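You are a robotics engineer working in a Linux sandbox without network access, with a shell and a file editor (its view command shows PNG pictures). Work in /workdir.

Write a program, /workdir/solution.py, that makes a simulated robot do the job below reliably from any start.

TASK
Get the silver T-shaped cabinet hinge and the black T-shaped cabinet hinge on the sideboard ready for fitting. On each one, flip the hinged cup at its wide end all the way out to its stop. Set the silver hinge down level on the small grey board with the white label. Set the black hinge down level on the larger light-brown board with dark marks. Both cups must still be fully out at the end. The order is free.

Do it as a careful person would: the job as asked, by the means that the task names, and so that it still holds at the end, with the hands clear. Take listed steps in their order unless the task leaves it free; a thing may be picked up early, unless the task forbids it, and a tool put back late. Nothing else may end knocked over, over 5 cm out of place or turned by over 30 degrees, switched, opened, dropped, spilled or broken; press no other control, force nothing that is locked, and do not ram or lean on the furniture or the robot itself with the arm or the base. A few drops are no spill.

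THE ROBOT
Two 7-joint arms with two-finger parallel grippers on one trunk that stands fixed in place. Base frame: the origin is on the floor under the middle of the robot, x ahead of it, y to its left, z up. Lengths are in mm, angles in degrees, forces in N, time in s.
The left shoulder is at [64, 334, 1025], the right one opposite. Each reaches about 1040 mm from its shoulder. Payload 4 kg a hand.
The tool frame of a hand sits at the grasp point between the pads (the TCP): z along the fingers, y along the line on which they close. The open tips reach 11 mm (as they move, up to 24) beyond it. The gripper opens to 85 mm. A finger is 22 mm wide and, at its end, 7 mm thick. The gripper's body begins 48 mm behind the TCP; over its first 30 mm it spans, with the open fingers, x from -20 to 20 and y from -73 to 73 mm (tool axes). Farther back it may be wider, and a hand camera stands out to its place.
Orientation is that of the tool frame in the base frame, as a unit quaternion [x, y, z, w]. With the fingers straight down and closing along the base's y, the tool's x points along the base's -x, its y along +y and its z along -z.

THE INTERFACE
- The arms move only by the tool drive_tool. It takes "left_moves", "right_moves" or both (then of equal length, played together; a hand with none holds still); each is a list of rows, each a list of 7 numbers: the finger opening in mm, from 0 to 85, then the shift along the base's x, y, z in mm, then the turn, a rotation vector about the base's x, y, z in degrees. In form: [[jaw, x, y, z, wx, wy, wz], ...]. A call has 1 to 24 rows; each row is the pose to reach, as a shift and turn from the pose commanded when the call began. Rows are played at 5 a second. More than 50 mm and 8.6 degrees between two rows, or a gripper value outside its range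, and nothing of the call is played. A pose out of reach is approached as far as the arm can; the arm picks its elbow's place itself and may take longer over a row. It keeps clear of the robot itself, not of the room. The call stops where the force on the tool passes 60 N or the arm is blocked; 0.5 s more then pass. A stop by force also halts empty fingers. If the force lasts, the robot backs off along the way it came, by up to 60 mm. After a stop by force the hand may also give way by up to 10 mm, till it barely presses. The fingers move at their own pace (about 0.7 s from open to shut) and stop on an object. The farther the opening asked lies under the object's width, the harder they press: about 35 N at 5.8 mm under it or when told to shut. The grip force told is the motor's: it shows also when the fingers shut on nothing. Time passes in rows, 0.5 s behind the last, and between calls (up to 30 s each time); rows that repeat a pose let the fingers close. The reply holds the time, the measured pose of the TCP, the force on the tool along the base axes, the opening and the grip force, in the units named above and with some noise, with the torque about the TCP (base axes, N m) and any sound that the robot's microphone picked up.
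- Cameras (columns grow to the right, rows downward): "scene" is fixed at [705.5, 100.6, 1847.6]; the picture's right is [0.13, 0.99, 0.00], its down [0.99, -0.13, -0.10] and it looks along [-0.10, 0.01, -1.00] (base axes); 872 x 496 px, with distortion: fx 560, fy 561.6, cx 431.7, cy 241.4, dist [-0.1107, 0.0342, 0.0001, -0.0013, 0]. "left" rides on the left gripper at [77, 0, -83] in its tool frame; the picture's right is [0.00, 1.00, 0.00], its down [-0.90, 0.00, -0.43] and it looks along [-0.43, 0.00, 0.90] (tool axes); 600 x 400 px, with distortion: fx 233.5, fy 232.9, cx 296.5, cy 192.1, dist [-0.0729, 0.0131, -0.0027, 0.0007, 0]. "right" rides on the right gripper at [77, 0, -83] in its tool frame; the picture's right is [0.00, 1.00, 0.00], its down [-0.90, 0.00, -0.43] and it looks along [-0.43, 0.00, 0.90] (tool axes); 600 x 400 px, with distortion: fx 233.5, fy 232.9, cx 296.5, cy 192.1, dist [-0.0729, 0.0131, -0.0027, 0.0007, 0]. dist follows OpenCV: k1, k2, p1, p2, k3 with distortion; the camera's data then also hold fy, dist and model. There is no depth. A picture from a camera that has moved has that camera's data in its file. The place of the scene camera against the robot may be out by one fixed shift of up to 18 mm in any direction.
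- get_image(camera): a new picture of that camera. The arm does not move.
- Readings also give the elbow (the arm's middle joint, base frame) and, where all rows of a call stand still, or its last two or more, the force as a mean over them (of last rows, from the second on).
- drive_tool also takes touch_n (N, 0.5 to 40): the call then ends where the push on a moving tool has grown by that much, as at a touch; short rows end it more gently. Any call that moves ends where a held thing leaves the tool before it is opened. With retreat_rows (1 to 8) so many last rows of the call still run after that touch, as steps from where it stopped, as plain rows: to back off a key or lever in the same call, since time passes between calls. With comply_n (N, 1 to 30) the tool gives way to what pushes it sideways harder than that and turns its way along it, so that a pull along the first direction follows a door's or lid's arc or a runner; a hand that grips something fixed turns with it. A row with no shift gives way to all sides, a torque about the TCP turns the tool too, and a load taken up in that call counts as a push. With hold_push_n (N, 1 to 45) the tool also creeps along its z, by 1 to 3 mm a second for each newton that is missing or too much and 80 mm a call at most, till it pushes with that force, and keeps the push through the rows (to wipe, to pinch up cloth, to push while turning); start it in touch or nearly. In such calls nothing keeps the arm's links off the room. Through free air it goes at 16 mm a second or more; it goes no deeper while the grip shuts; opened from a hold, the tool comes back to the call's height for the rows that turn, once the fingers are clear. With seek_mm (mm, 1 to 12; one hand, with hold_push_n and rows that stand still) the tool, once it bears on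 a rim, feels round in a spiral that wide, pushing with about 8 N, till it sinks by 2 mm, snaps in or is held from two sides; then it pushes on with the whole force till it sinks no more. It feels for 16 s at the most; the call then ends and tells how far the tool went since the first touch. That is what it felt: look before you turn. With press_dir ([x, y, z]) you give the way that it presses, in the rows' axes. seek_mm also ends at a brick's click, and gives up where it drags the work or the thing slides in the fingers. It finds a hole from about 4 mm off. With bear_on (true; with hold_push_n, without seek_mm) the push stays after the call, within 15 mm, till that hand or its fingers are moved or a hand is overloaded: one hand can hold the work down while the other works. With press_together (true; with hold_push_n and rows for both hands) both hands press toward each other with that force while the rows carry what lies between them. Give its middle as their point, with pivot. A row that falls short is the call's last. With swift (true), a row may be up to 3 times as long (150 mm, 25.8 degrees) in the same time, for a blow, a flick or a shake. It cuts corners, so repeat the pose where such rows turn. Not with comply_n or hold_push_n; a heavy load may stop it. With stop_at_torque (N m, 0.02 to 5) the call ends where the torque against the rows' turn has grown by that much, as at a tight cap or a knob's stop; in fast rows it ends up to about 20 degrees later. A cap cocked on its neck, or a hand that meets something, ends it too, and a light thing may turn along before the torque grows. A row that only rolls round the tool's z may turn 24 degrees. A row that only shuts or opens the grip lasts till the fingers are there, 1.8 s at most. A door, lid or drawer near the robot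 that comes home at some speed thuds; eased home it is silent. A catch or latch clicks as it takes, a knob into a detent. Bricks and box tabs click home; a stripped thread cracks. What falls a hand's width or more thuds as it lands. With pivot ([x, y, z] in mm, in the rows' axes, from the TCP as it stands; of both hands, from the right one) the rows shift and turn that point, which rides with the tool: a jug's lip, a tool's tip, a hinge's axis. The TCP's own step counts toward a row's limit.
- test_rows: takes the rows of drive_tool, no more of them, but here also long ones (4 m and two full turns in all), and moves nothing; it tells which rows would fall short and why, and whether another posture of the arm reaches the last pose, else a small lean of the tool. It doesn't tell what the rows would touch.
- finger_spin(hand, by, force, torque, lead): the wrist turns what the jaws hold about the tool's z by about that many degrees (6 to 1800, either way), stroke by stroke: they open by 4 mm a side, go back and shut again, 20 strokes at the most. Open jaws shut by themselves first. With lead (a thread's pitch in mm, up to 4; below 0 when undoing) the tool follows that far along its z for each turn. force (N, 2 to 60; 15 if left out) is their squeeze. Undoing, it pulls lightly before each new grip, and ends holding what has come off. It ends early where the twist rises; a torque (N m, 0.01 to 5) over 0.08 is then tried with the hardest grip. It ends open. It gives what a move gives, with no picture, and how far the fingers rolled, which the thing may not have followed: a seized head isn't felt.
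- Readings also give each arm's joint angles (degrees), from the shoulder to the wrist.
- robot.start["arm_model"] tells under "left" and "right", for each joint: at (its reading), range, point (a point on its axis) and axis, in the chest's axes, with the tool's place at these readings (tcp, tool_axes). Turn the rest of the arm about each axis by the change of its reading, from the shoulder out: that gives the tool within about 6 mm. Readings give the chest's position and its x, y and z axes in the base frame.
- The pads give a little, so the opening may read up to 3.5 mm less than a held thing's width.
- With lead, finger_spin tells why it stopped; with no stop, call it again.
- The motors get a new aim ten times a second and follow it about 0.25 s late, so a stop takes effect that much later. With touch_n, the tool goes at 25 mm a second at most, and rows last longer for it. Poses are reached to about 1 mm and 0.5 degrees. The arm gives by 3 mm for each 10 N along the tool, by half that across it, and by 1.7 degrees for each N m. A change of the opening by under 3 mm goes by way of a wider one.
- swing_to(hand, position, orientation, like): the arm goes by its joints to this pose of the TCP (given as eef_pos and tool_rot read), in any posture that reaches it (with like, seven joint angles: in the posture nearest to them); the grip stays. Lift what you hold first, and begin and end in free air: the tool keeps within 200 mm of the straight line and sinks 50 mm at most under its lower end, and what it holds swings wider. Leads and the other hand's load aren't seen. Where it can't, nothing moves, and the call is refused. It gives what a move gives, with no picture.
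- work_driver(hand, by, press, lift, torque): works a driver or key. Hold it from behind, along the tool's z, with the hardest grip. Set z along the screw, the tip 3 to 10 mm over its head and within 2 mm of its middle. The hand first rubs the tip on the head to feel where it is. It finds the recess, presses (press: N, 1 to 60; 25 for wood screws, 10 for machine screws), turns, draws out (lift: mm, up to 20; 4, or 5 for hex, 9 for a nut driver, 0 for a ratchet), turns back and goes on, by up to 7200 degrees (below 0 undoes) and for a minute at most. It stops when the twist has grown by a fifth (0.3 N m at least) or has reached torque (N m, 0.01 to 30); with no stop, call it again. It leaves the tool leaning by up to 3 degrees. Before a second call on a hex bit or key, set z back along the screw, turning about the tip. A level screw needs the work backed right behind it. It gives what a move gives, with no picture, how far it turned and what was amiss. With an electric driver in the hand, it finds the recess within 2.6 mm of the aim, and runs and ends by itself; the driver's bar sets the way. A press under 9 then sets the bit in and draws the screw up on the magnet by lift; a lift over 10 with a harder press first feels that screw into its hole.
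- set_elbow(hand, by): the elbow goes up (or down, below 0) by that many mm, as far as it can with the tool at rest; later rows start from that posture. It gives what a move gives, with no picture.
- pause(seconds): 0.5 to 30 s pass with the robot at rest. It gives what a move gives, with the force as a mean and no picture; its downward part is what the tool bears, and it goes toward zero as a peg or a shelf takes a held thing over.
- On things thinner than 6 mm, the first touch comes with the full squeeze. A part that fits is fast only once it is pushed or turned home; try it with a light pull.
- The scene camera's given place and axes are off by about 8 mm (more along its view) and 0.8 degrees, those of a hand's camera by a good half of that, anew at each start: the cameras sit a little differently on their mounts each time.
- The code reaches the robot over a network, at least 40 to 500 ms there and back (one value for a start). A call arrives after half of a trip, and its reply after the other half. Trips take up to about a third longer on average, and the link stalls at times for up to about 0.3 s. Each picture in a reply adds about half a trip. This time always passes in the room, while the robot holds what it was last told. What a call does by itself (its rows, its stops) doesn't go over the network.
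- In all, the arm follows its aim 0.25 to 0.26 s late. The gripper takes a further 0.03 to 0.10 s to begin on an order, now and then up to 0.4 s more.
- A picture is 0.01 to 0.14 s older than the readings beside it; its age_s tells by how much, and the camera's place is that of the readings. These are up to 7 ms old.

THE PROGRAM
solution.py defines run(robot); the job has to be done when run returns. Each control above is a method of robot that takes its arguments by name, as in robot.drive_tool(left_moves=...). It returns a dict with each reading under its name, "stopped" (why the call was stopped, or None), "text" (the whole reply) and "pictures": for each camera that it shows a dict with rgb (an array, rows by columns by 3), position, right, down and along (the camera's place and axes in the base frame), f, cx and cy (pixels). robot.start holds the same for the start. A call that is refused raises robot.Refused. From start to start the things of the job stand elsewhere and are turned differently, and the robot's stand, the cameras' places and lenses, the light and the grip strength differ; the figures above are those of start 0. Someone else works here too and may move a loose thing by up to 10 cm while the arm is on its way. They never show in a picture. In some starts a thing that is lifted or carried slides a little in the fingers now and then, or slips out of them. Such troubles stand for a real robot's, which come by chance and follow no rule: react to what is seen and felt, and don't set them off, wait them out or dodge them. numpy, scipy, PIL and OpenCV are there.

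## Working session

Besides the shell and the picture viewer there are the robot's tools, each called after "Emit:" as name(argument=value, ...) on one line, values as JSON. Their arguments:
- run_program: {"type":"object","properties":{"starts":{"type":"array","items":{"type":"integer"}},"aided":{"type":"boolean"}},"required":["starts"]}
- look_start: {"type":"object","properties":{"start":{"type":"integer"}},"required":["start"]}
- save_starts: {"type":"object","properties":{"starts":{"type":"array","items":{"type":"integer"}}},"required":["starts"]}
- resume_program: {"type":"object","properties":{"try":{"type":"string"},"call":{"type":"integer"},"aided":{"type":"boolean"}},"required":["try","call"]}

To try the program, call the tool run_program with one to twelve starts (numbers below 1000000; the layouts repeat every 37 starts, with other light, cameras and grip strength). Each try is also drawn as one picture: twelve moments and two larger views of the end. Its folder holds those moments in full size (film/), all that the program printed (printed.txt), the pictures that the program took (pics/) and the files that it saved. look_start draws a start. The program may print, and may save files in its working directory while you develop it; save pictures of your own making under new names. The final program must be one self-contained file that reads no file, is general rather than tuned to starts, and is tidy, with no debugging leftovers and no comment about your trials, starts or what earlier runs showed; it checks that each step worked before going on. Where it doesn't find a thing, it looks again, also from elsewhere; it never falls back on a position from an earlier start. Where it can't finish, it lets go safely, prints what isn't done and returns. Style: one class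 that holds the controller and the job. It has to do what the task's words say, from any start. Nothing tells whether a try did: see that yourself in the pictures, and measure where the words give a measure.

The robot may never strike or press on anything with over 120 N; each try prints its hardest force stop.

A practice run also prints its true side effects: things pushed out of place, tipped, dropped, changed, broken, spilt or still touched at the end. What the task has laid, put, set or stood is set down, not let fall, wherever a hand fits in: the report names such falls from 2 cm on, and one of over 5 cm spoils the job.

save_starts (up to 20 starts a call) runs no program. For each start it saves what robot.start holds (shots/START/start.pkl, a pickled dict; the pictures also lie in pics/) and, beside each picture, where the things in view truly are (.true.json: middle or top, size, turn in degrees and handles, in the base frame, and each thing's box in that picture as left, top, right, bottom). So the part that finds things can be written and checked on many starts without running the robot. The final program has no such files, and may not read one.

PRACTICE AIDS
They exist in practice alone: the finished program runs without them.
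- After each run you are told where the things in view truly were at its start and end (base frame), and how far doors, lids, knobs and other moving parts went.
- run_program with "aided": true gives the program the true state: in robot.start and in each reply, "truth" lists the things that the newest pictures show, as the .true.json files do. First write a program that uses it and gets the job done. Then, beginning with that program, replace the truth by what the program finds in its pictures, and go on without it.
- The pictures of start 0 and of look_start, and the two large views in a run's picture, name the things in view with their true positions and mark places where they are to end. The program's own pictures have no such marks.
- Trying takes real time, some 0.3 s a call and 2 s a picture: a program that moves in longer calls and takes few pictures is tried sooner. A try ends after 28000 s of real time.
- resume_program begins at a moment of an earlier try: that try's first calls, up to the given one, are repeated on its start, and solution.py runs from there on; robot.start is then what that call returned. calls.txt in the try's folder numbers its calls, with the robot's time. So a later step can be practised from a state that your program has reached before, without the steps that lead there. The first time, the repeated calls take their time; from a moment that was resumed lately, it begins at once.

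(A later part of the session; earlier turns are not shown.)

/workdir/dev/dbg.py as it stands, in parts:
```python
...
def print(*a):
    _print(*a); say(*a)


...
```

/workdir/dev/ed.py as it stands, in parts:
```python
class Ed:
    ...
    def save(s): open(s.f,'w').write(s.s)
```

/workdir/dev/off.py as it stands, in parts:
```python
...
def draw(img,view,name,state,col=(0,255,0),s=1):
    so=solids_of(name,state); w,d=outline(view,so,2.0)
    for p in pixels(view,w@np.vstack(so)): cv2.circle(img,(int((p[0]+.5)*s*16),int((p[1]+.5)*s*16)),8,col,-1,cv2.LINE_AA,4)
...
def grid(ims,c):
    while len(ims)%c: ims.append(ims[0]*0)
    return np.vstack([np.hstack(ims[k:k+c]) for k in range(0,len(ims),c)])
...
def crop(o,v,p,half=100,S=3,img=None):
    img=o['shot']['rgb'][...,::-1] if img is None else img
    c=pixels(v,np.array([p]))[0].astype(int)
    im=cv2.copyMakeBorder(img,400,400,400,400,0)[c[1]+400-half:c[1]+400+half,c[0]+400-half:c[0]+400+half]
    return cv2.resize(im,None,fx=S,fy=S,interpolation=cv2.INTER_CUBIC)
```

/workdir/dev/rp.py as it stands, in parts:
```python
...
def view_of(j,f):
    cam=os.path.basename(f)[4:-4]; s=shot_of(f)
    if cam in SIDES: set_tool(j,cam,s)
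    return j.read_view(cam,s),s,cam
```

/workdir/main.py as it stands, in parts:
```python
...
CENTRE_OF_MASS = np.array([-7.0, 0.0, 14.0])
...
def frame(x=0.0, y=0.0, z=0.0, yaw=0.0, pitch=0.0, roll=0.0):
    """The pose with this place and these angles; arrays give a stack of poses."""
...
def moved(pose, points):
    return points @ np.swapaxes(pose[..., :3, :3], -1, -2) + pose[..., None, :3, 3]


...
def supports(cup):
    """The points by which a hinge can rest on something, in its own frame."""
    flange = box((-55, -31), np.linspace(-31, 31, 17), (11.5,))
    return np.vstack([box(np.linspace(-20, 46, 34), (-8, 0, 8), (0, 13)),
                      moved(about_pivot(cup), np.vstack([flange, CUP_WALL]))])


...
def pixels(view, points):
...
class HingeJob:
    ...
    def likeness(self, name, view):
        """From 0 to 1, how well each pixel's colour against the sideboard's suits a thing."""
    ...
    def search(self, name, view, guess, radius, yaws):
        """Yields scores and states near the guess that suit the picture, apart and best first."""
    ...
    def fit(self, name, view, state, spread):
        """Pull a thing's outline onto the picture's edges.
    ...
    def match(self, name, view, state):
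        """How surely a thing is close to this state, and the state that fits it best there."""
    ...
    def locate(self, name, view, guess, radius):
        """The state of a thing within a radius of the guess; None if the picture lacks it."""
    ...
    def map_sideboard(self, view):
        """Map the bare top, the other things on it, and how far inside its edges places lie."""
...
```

View /tmp/s27.png

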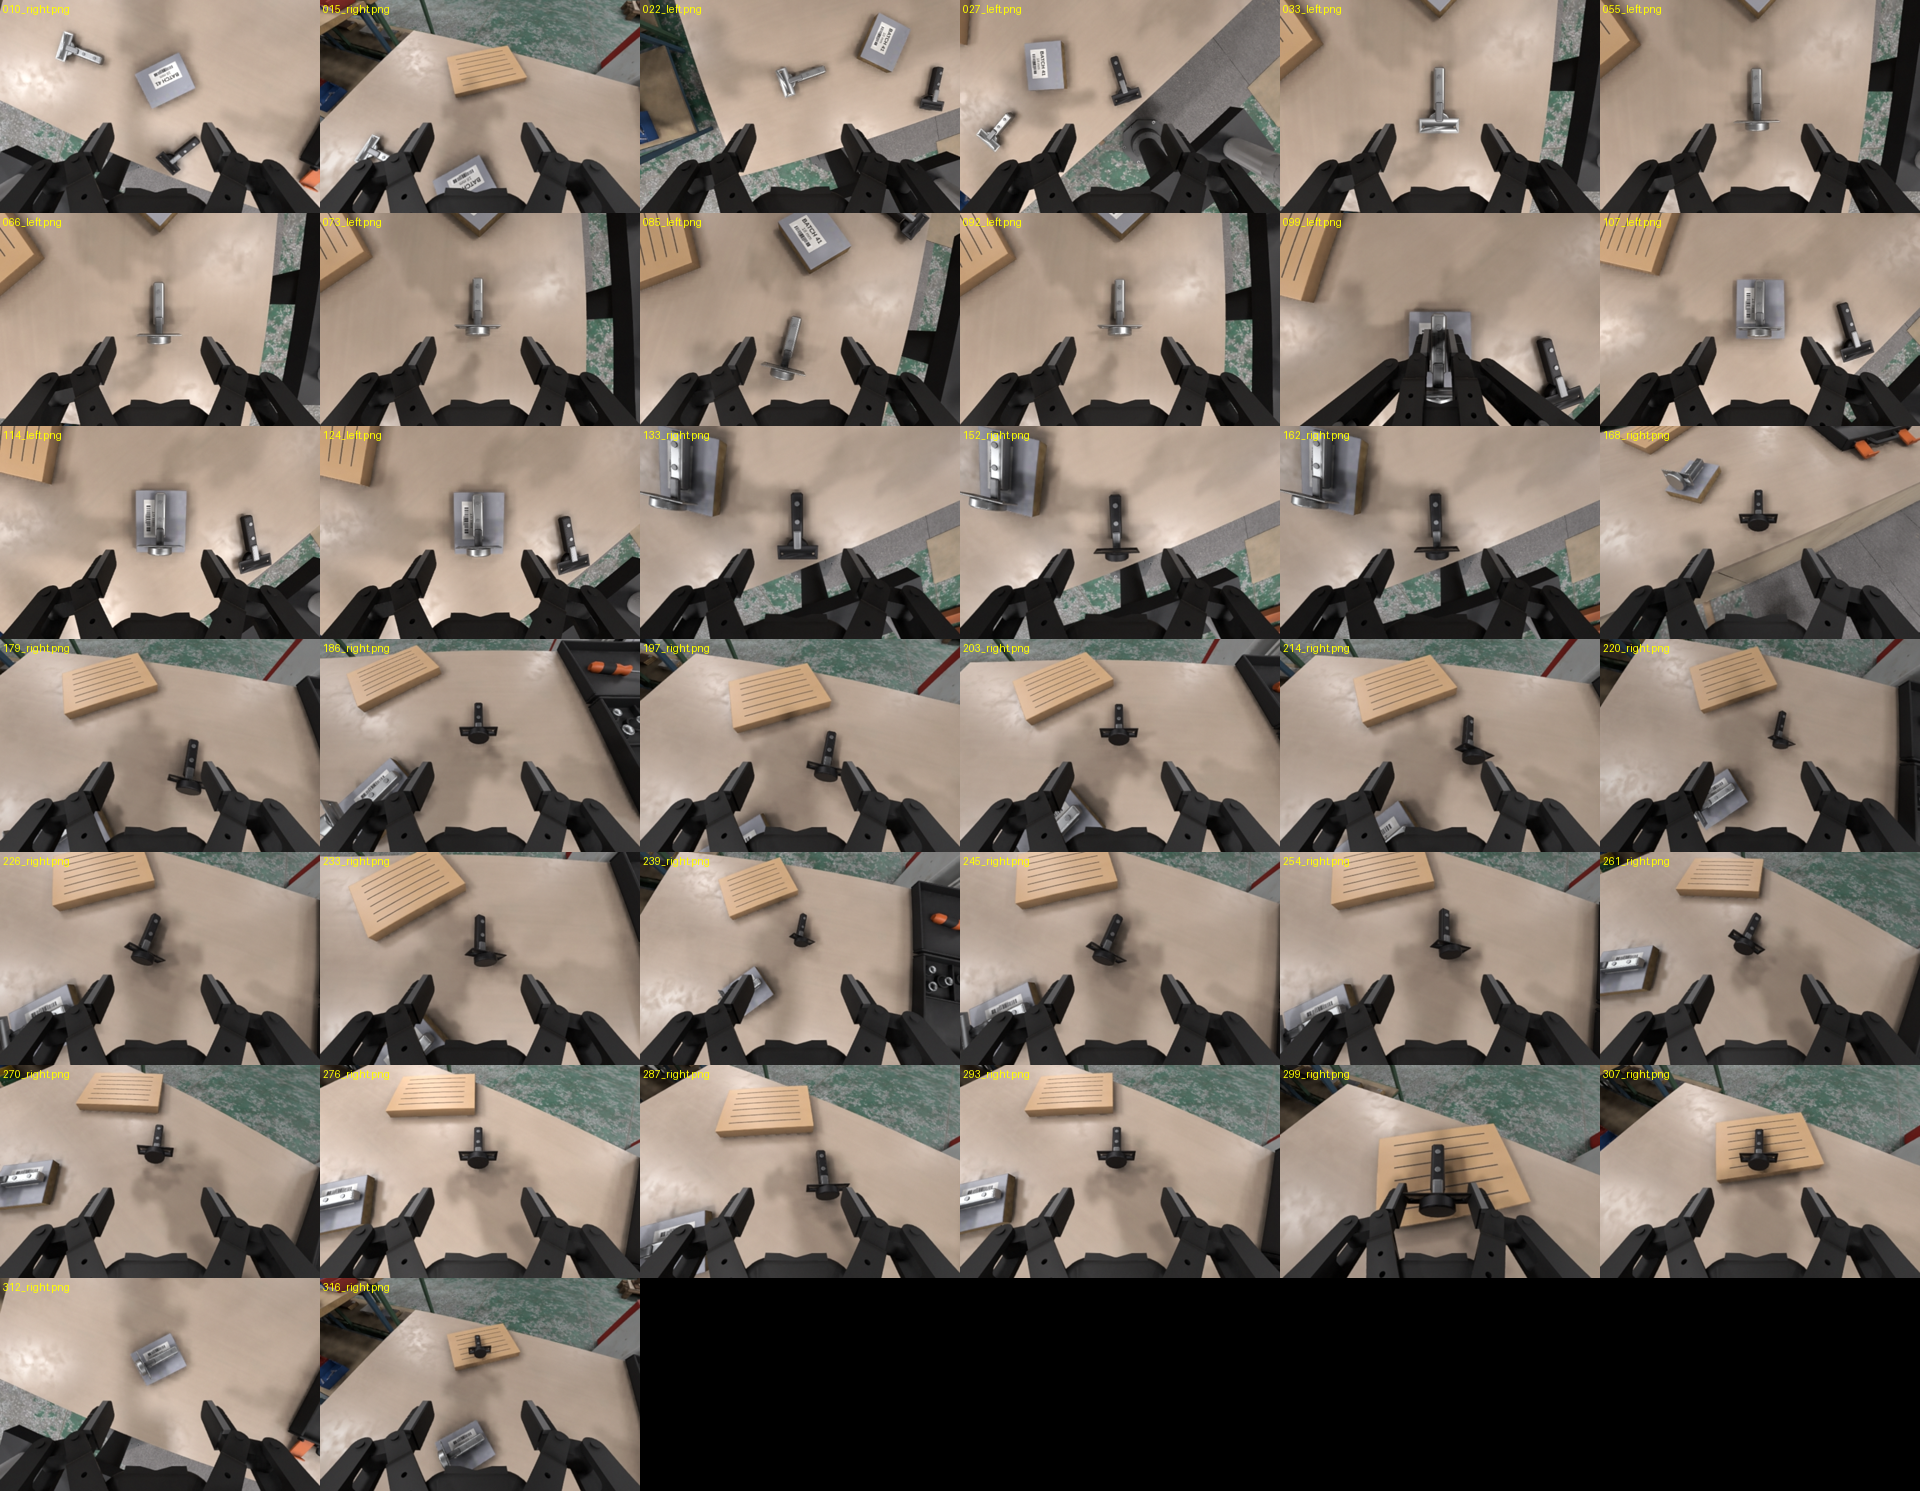

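View /tmp/s30.png

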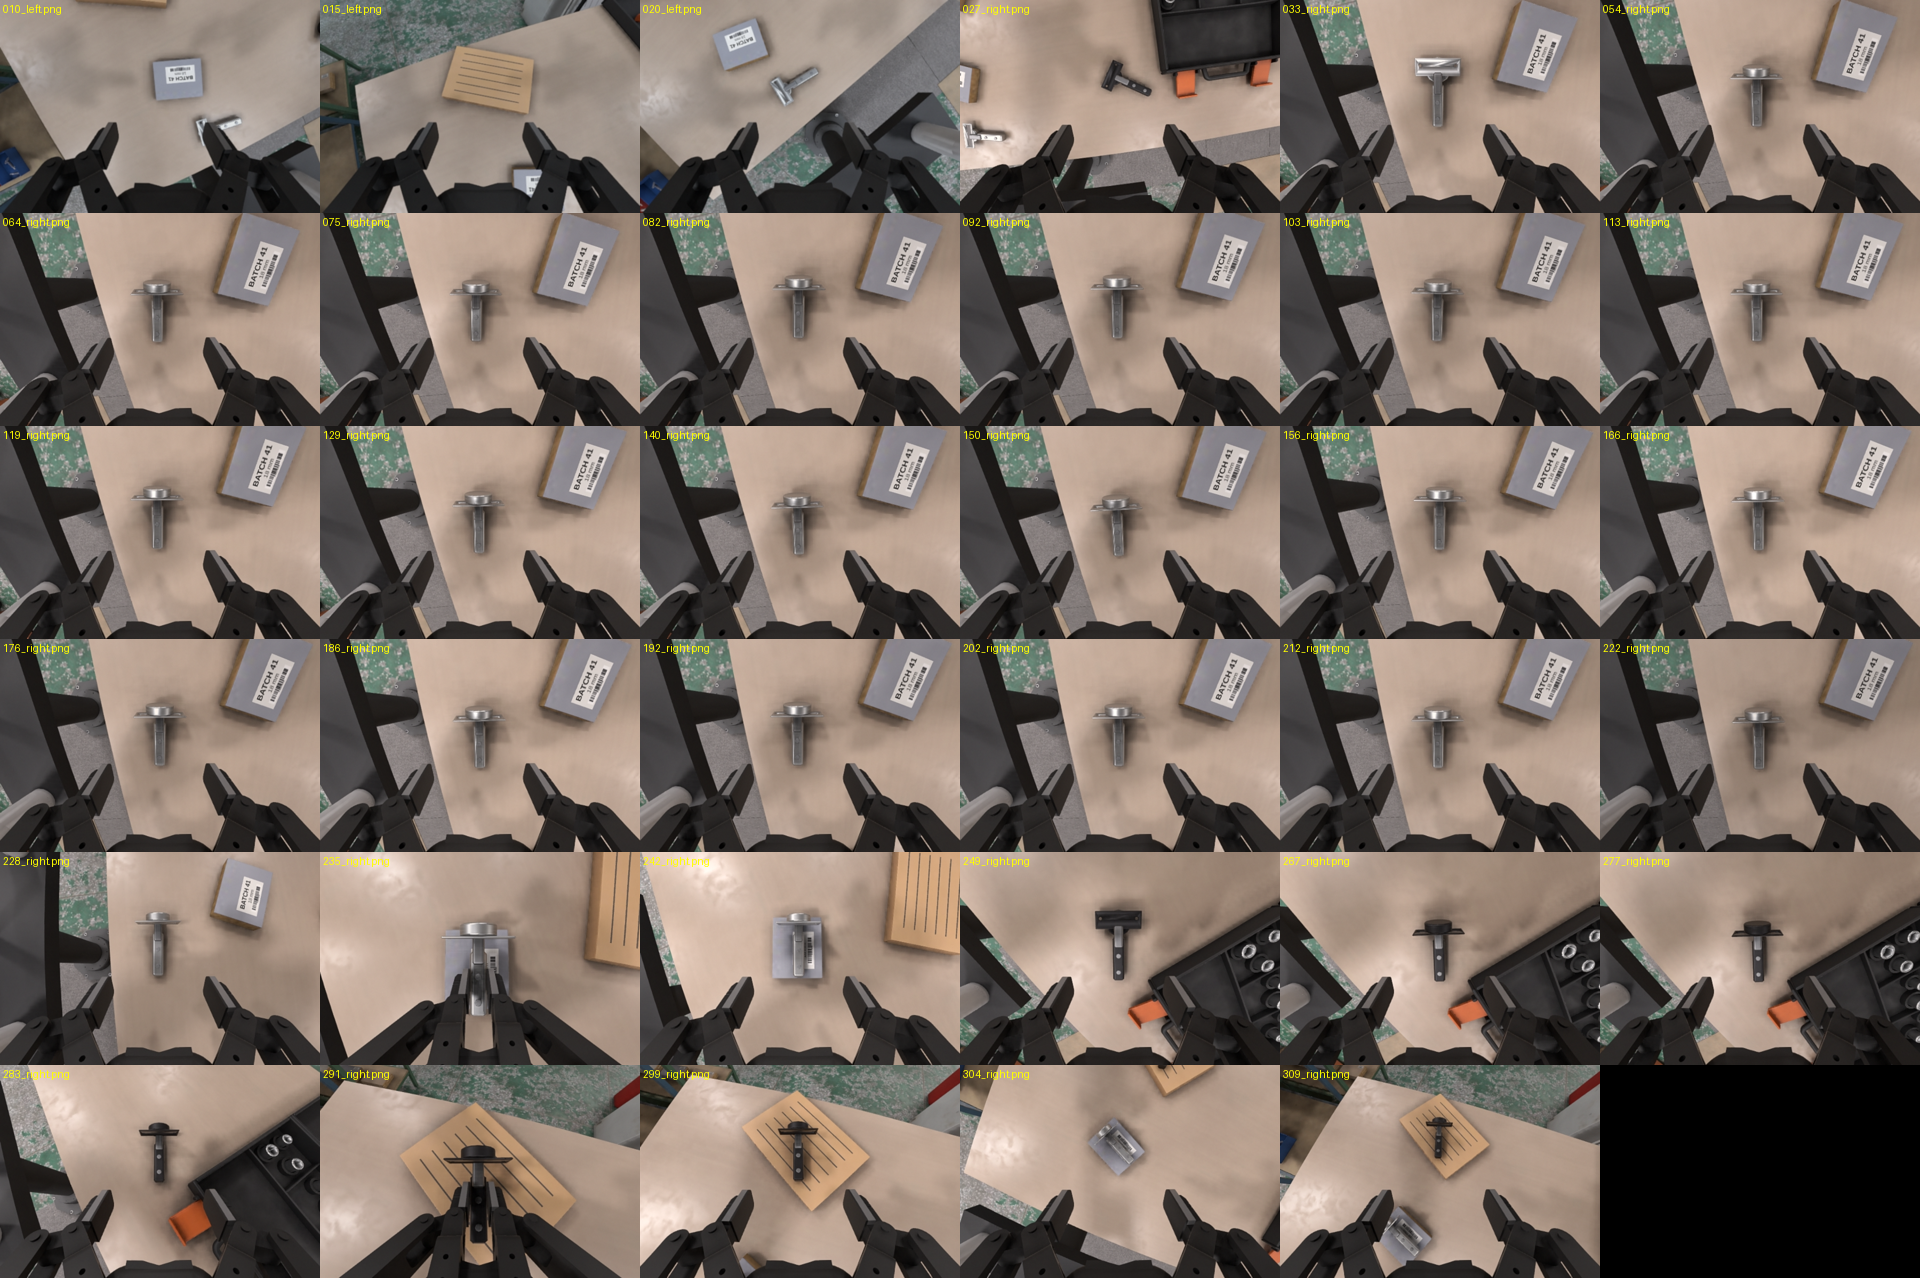

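```bash
cd /workdir && cat > dev/t48.py <<'EOF'
from dev.rp import *
def st(x,y,yaw,cup=0):
    a=np.radians(yaw); return np.array([x-13*np.cos(a),y-13*np.sin(a),920,yaw,0,0,cup])
d='runs/022_start30/pics/'
j=job(0)
v,s,_=view_of(j,d+'005_scene.png'); j.map_sideboard(v)
j.things={'grey board':np.array([674,-34,920,67,0,0,0.]),'brown board':np.array([936,-38,920,-123,0,0,0.]),'silver hinge':st(532,-90,-100),'black hinge':st(597,-444,-123)}
for f in ('000_left','000_right'): view_of(j,d+f+'.png')
for f,n in (('010_left','grey board'),('015_left','brown board')):
    v,s,c=view_of(j,d+f+'.png'); print(f,j.mounts[c],j.mount_fits[c],j.fit(n,v,j.things[n],(30,30,30,9,0,0,0)))
view_of(j,d+'027_right.png'); n='silver hinge'; ims=[]
for k in (33,54,64,75,82,92,103,212,222):
    v,s,c=view_of(j,d+'%03d_right.png'%k)
    if k>33: j.things[n][6]=100
    q,m=j.match(n,v,j.things[n].copy()); r=j.locate(n,v,j.things[n].copy(),130); print(k,j.mounts[c],round(j.mount_fits[c],2),round(q,2),m,r); j.things[n]=r
    if k in (54,64,222):
        S=6; img=cv2.resize(s['rgb'][...,::-1],None,fx=S,fy=S,interpolation=cv2.INTER_CUBIC); raw=img.copy(); draw(img,v,n,r,(0,0,255),S)
        t=r.copy(); t[6]=100; t=j.fit(n,v,t,(9,9,0,9,0,0,0)); print('    at 100',t); draw(img,v,n,t[0],(0,255,0),S)
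        like=cv2.resize(cv2.cvtColor(np.uint8(255*j.likeness(n,v)),cv2.COLOR_GRAY2BGR),None,fx=S,fy=S)
        c=(pixels(v,moved(frame(*r[:6]),np.array([[-20,0,20.]])))[0]*S).astype(int)
        ims+=[x[c[1]-200:c[1]+200,c[0]-320:c[0]+320] for x in (raw,img,like)]
cv2.imwrite('/tmp/a.png',grid(ims,3))
EOF
export OMP_NUM_THREADS=1 OPENBLAS_NUM_THREADS=1; python3 -m dev.t48; python3 -c "
from PIL import Image
ns=['203','214','220','226','233','239','245','254','261','270']
W=Image.new('RGB',(2000,800))
for i,n in enumerate(ns):
    W.paste(Image.open(f'runs/022_start27/pics/{n}_right.png').crop((230,90,390,250)).resize((400,400),Image.BICUBIC),(400*(i%5),400*(i//5)))
W.save('/tmp/b.png')
";  awk 'NR>160{printf "%s:%s:%s  ", $1,$2,substr($4,1,2); if (NR%12==0) print ""}' runs/022_start27/calls.txt
```

```text
010_left [-0.68 -2.66 -5.34 -0.21  0.51 -0.13] 0.9583333333333334 (array([673.42, -33.65, 923.05,  67.32,   0.  ,   0.  ,   0.  ]), np.float64(1.0), np.float64(1.0))
015_left [-0.68 -2.66 -5.34 -0.21  0.51 -0.13] 0.9583333333333334 (array([ 935.54,  -38.25,  921.68, -123.44,    0.  ,    0.  ,    0.  ]), np.float64(1.0), np.float64(1.0))
33 [-2.41 -0.03  3.27 -0.22 -0.34  0.18] 0.98 0.97 [534.13 -78.89 920.   -99.72   0.     0.     0.  ] [534.13 -78.89 920.   -99.72   0.     0.     0.  ]
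54 [-2.41 -0.03  3.27 -0.22 -0.34  0.18] 0.98 0.86 [534.61 -81.41 920.   -99.46   0.     0.    89.93] [534.61 -81.41 920.   -99.46   0.     0.    89.93]
    at 100 (array([534.44, -82.43, 920.  , -99.33,   0.  ,   0.  , 100.  ]), np.float64(0.6730769230769231), np.float64(1.0))
64 [-2.41 -0.03  3.27 -0.22 -0.34  0.18] 0.98 0.88 [532.64 -84.32 920.   -99.65   0.     0.    88.58] [532.64 -84.32 920.   -99.65   0.     0.    88.58]
    at 100 (array([532.51, -85.23, 920.  , -99.27,   0.  ,   0.  , 100.  ]), np.float64(0.68), np.float64(1.0))
75 [-2.41 -0.03  3.27 -0.22 -0.34  0.18] 0.98 0.91 [531.52 -86.8  920.   -99.52   0.     0.    84.62] [531.52 -86.8  920.   -99.52   0.     0.    84.62]
82 [-2.41 -0.03  3.27 -0.22 -0.34  0.18] 0.98 0.7 [531.6  -84.95 920.   -98.92   0.     0.   100.  ] [531.64 -83.89 920.   -99.53   0.     0.    91.18]
92 [-2.41 -0.03  3.27 -0.22 -0.34  0.18] 0.98 0.89 [529.45 -84.4  920.   -99.4    0.     0.    90.85] [529.45 -84.4  920.   -99.4    0.     0.    90.85]
103 [-2.41 -0.03  3.27 -0.22 -0.34  0.18] 0.98 0.88 [ 529.22  -85.35  920.   -100.78    0.      0.     99.41] [ 529.22  -85.35  920.   -100.78    0.      0.     99.41]
212 [-2.41 -0.03  3.27 -0.22 -0.34  0.18] 0.98 0.38 [529.39 -89.77 920.   -94.8    0.     0.   100.  ] [ 527.97 -107.11  920.    -95.91    0.      0.     99.22]
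222 [-2.41 -0.03  3.27 -0.22 -0.34  0.18] 0.98 0.84 [ 528.63 -109.12  920.    -94.88    0.      0.     99.35] [ 528.63 -109.12  920.    -94.88    0.      0.     99.35]
    at 100 (array([ 528.67, -108.92,  920.  ,  -94.88,    0.  ,    0.  ,  100.  ]), np.float64(0.8653846153846154), np.float64(1.0))
161:405.1:dr  162:407.3:dr  163:408.9:dr  164:411.3:dr  165:412.7:pa  166:413.2:ge  167:422.0:dr  168:424.9:sw  
169:425.4:te  170:427.2:dr  171:428.7:pa  172:429.2:ge  173:431.4:dr  174:434.8:dr  175:436.8:dr  176:439.6:dr  177:441.6:dr  178:443.9:dr  179:445.7:dr  180:447.4:dr  
181:449.0:pa  182:449.4:ge  183:481.4:dr  184:484.9:sw  185:485.4:te  186:486.9:pa  187:487.4:ge  188:519.7:sw  189:520.2:te  190:522.0:dr  191:523.5:pa  192:523.9:ge  
193:555.9:dr  194:558.9:sw  195:559.3:te  196:561.1:dr  197:562.6:pa  198:563.1:ge  199:595.1:dr  200:597.3:sw  201:597.8:te  202:599.3:pa  203:599.8:ge  204:632.2:sw  
205:632.7:te  206:634.5:dr  207:636.0:pa  208:636.4:ge  209:668.8:dr  210:675.0:dr  211:676.8:dr  212:678.4:dr  213:680.8:dr  214:682.3:dr  215:683.8:pa  216:684.3:ge  
217:714.6:dr  218:717.8:sw  219:718.3:te  220:720.0:dr  221:721.5:pa  222:721.9:ge  223:754.5:dr  224:760.1:dr  225:762.2:dr  226:764.6:dr  227:766.3:dr  228:768.0:dr  
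229:769.5:pa  230:770.0:ge  231:780.3:dr  232:783.4:sw  233:783.9:te  234:785.6:dr  235:787.1:pa  236:787.6:ge  237:789.7:dr  238:793.0:dr  239:795.1:dr  240:797.9:dr  
241:799.3:dr  242:801.7:dr  243:803.3:dr  244:804.9:dr  245:806.3:pa  246:806.8:ge  247:815.5:dr  248:818.4:sw  249:818.9:te  250:820.6:dr  251:822.1:pa  252:822.6:ge  
253:824.9:dr  254:828.3:dr  255:830.4:dr  256:834.5:dr  257:836.0:pa  258:836.5:ge  259:838.7:dr  260:842.6:dr  261:844.4:dr  262:845.9:dr  263:848.3:dr  264:849.8:pa  
265:850.3:ge  266:852.7:dr  267:856.2:sw  268:856.7:te  269:858.2:pa  270:858.7:ge  271:869.5:sw  272:870.0:te  273:871.5:pa  274:872.0:ge  275:879.2:sw  
```

View /tmp/a.png

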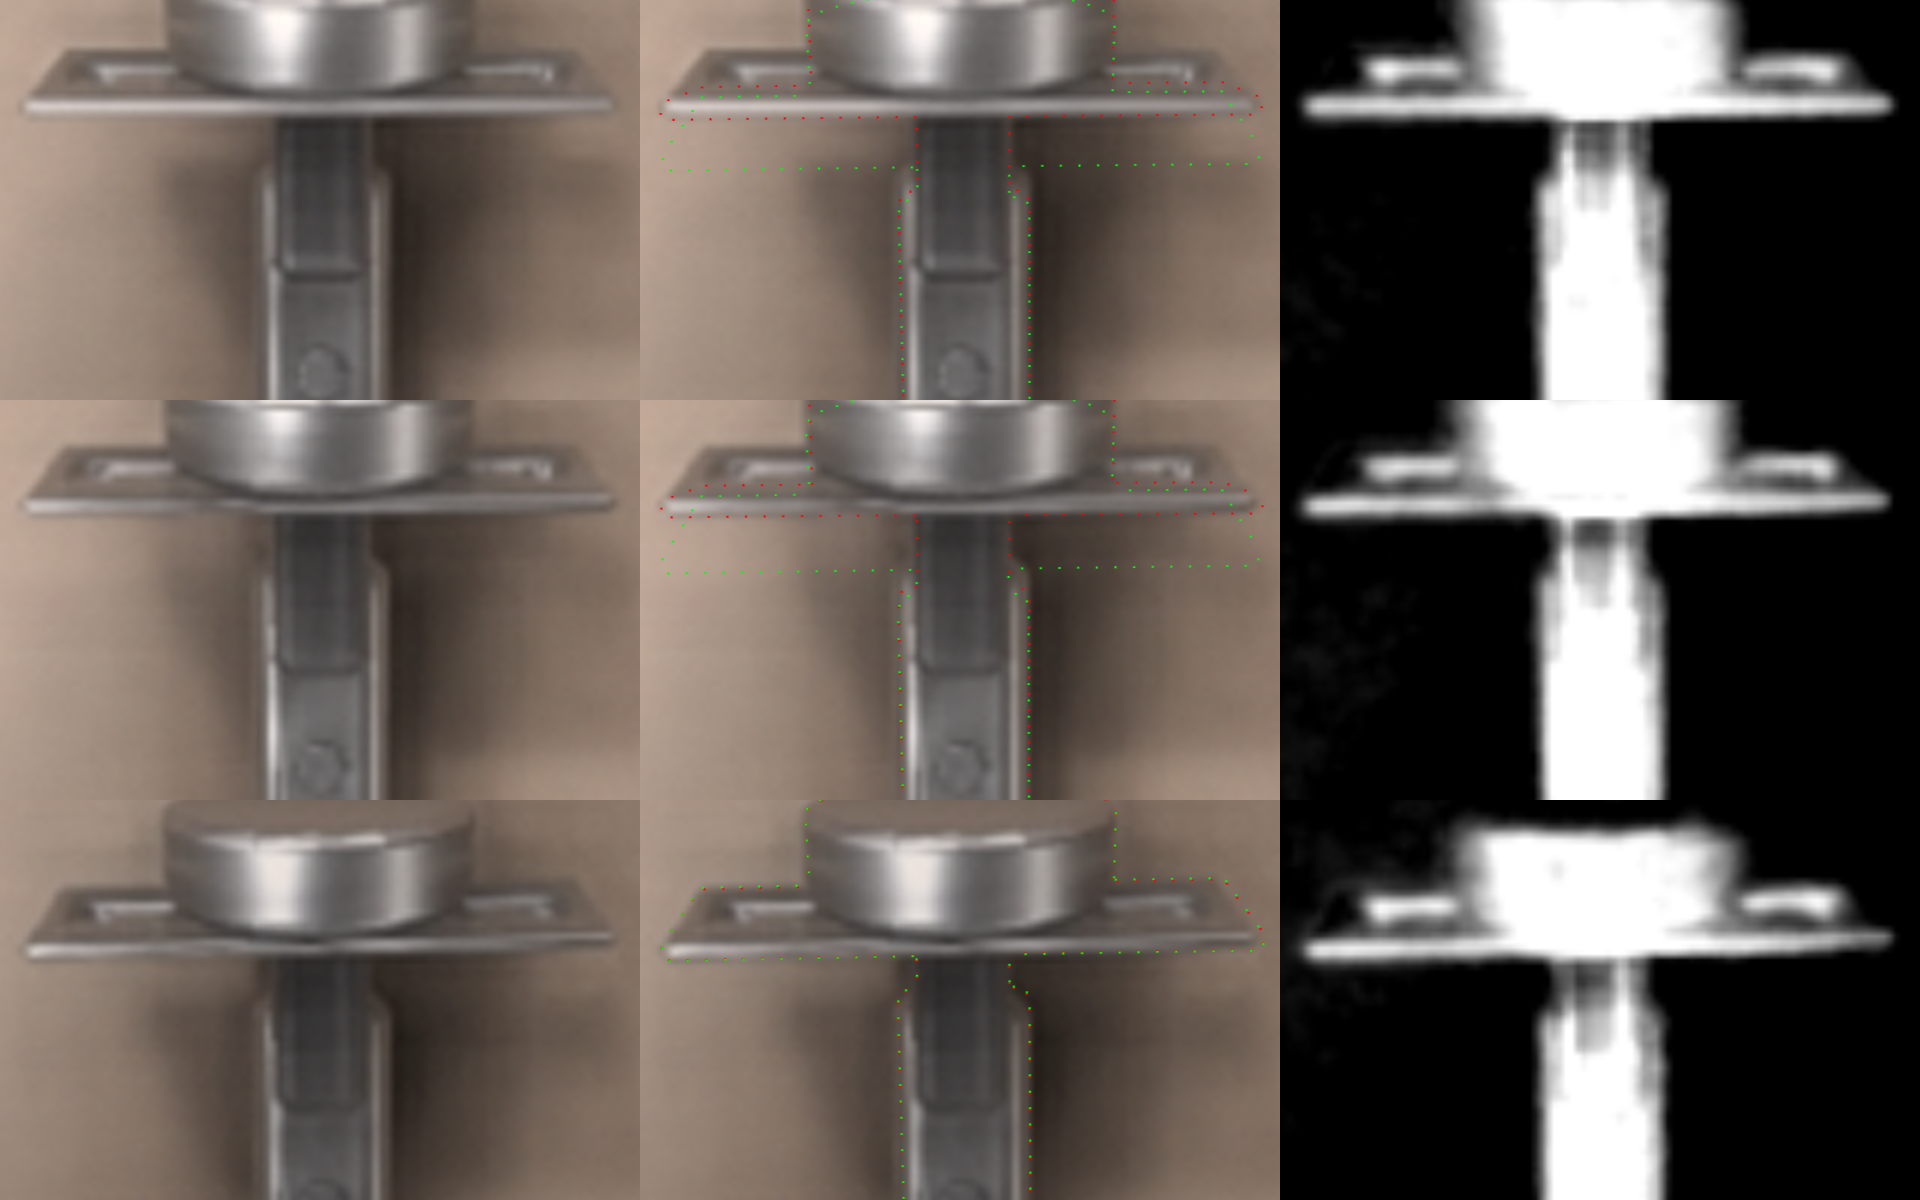

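View /tmp/b.png

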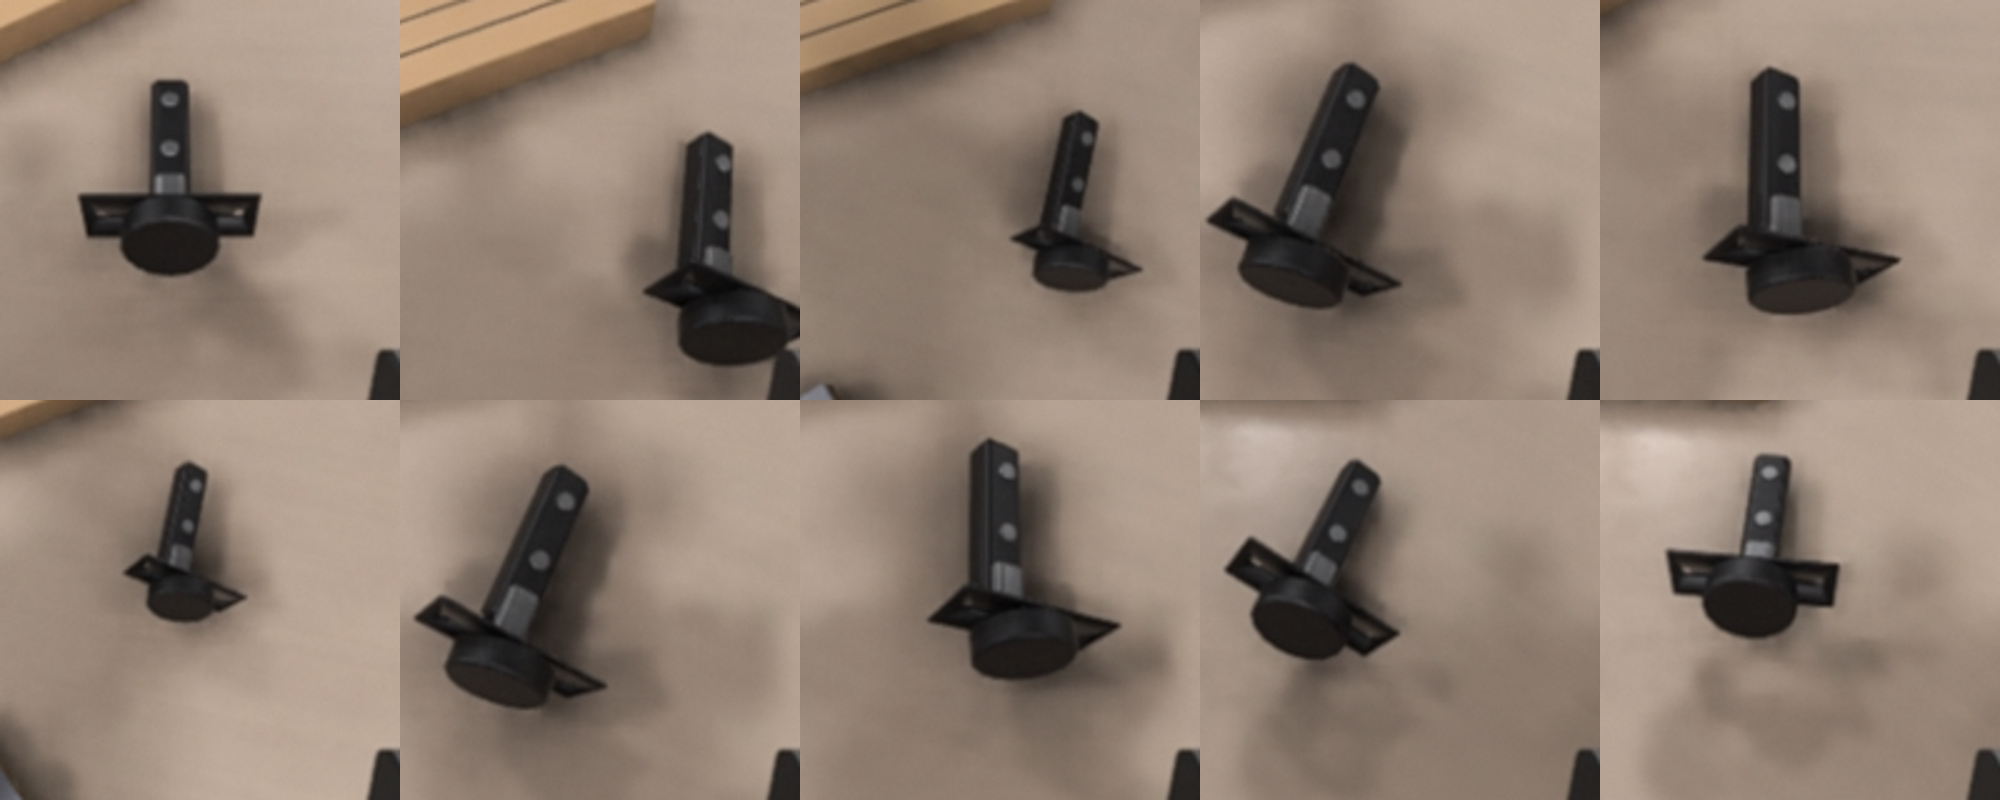

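```bash
cd /workdir && python3 - <<'EOF'
import glob,re,numpy as np,collections
D=collections.defaultdict(list)
for f in glob.glob('runs/01[3-9]_*/log.txt')+glob.glob('runs/020_*/log.txt')+glob.glob('runs/01[2-7]_*/printed.txt'):
    for l in open(f):
        m=re.search(r'shot\d+ (\w+) hinge: \[(.*?)\].* err .* cup (-?\d+)',l)
        if m:
            c=float(m.group(2).split()[-1]); t=c-float(m.group(3))
            if t>97: D[m.group(1)].append(c)
for k,v in D.items(): print(k,len(v),np.sort(v)[:25])
EOF
cat > dev/t49.py <<'EOF'
from dev.off import *
j=job(0)
for cup in (0,35,70,85,100):
    for r0 in (20,31,45):
        points=supports(cup); attitude=frame(roll=r0); floor=0
        for _ in range(3):
            weight=(*moved(attitude,CENTRE_OF_MASS)[0,:2],1)
            x,y,z=moved(attitude,points).T
            *slopes,lift=linprog(weight,-np.c_[x,y,np.ones(len(x))],z-floor,bounds=[(-.5,.5),(-.5,.5),(None,None)]).x
            pitch,roll=np.degrees(np.arctan(slopes))*(-1,1); attitude=frame(pitch=pitch,roll=roll)@attitude
        print(cup,r0,Rotation.from_matrix(attitude[:3,:3]).as_euler("ZYX",degrees=True),round(lift,1),'com',moved(attitude,CENTRE_OF_MASS)[0])
EOF
python3 -m dev.t49
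```

```text
silver 234 [73.5 77.6 83.9 86.7 87.7 88.6 90.  90.5 91.3 91.5 92.8 92.8 93.5 93.8
 93.9 94.1 94.2 94.3 94.3 94.5 94.6 94.8 94.9 95.  95. ]
black 179 [93.7 95.2 95.7 95.8 96.1 96.3 96.4 96.6 96.8 96.8 97.1 97.1 97.1 97.2
 97.2 97.2 97.3 97.6 97.7 97.9 98.1 98.4 98.5 98.7 98.8]
0 20 [0. 0. 0.] -0.0 com [-7. -0. 14.]
0 31 [ 0.  0. -0.] -0.0 com [-7.  0. 14.]
0 45 [-0.45  0.    0.  ] -0.0 com [-7.    0.05 14.  ]
35 20 [-0.03  0.91  0.  ] 0.7 com [-6.78  0.   14.11]
35 31 [-0.03  0.91 -0.  ] 0.7 com [-6.78  0.   14.11]
35 45 [-0.06  0.24  6.55] 1.1 com [-6.94 -1.59 13.94]
70 20 [0. 0. 0.] -0.0 com [-7. -0. 14.]
70 31 [ 0.    0.   29.75] 4.0 com [-7.   -6.95 12.15]
70 45 [ 0.    0.   29.75] 4.0 com [-7.   -6.95 12.15]
85 20 [0. 0. 0.] -0.0 com [-7. -0. 14.]
85 31 [ 0.    0.   30.93] 4.1 com [-7.   -7.2  12.01]
85 45 [ 0.    0.   30.93] 4.1 com [-7.   -7.2  12.01]
100 20 [0. 0. 0.] -0.0 com [-7. -0. 14.]
100 31 [ 0.    0.   32.11] 4.3 com [-7.   -7.44 11.86]
100 45 [ 0.    0.   32.11] 4.3 com [-7.   -7.44 11.86]
```

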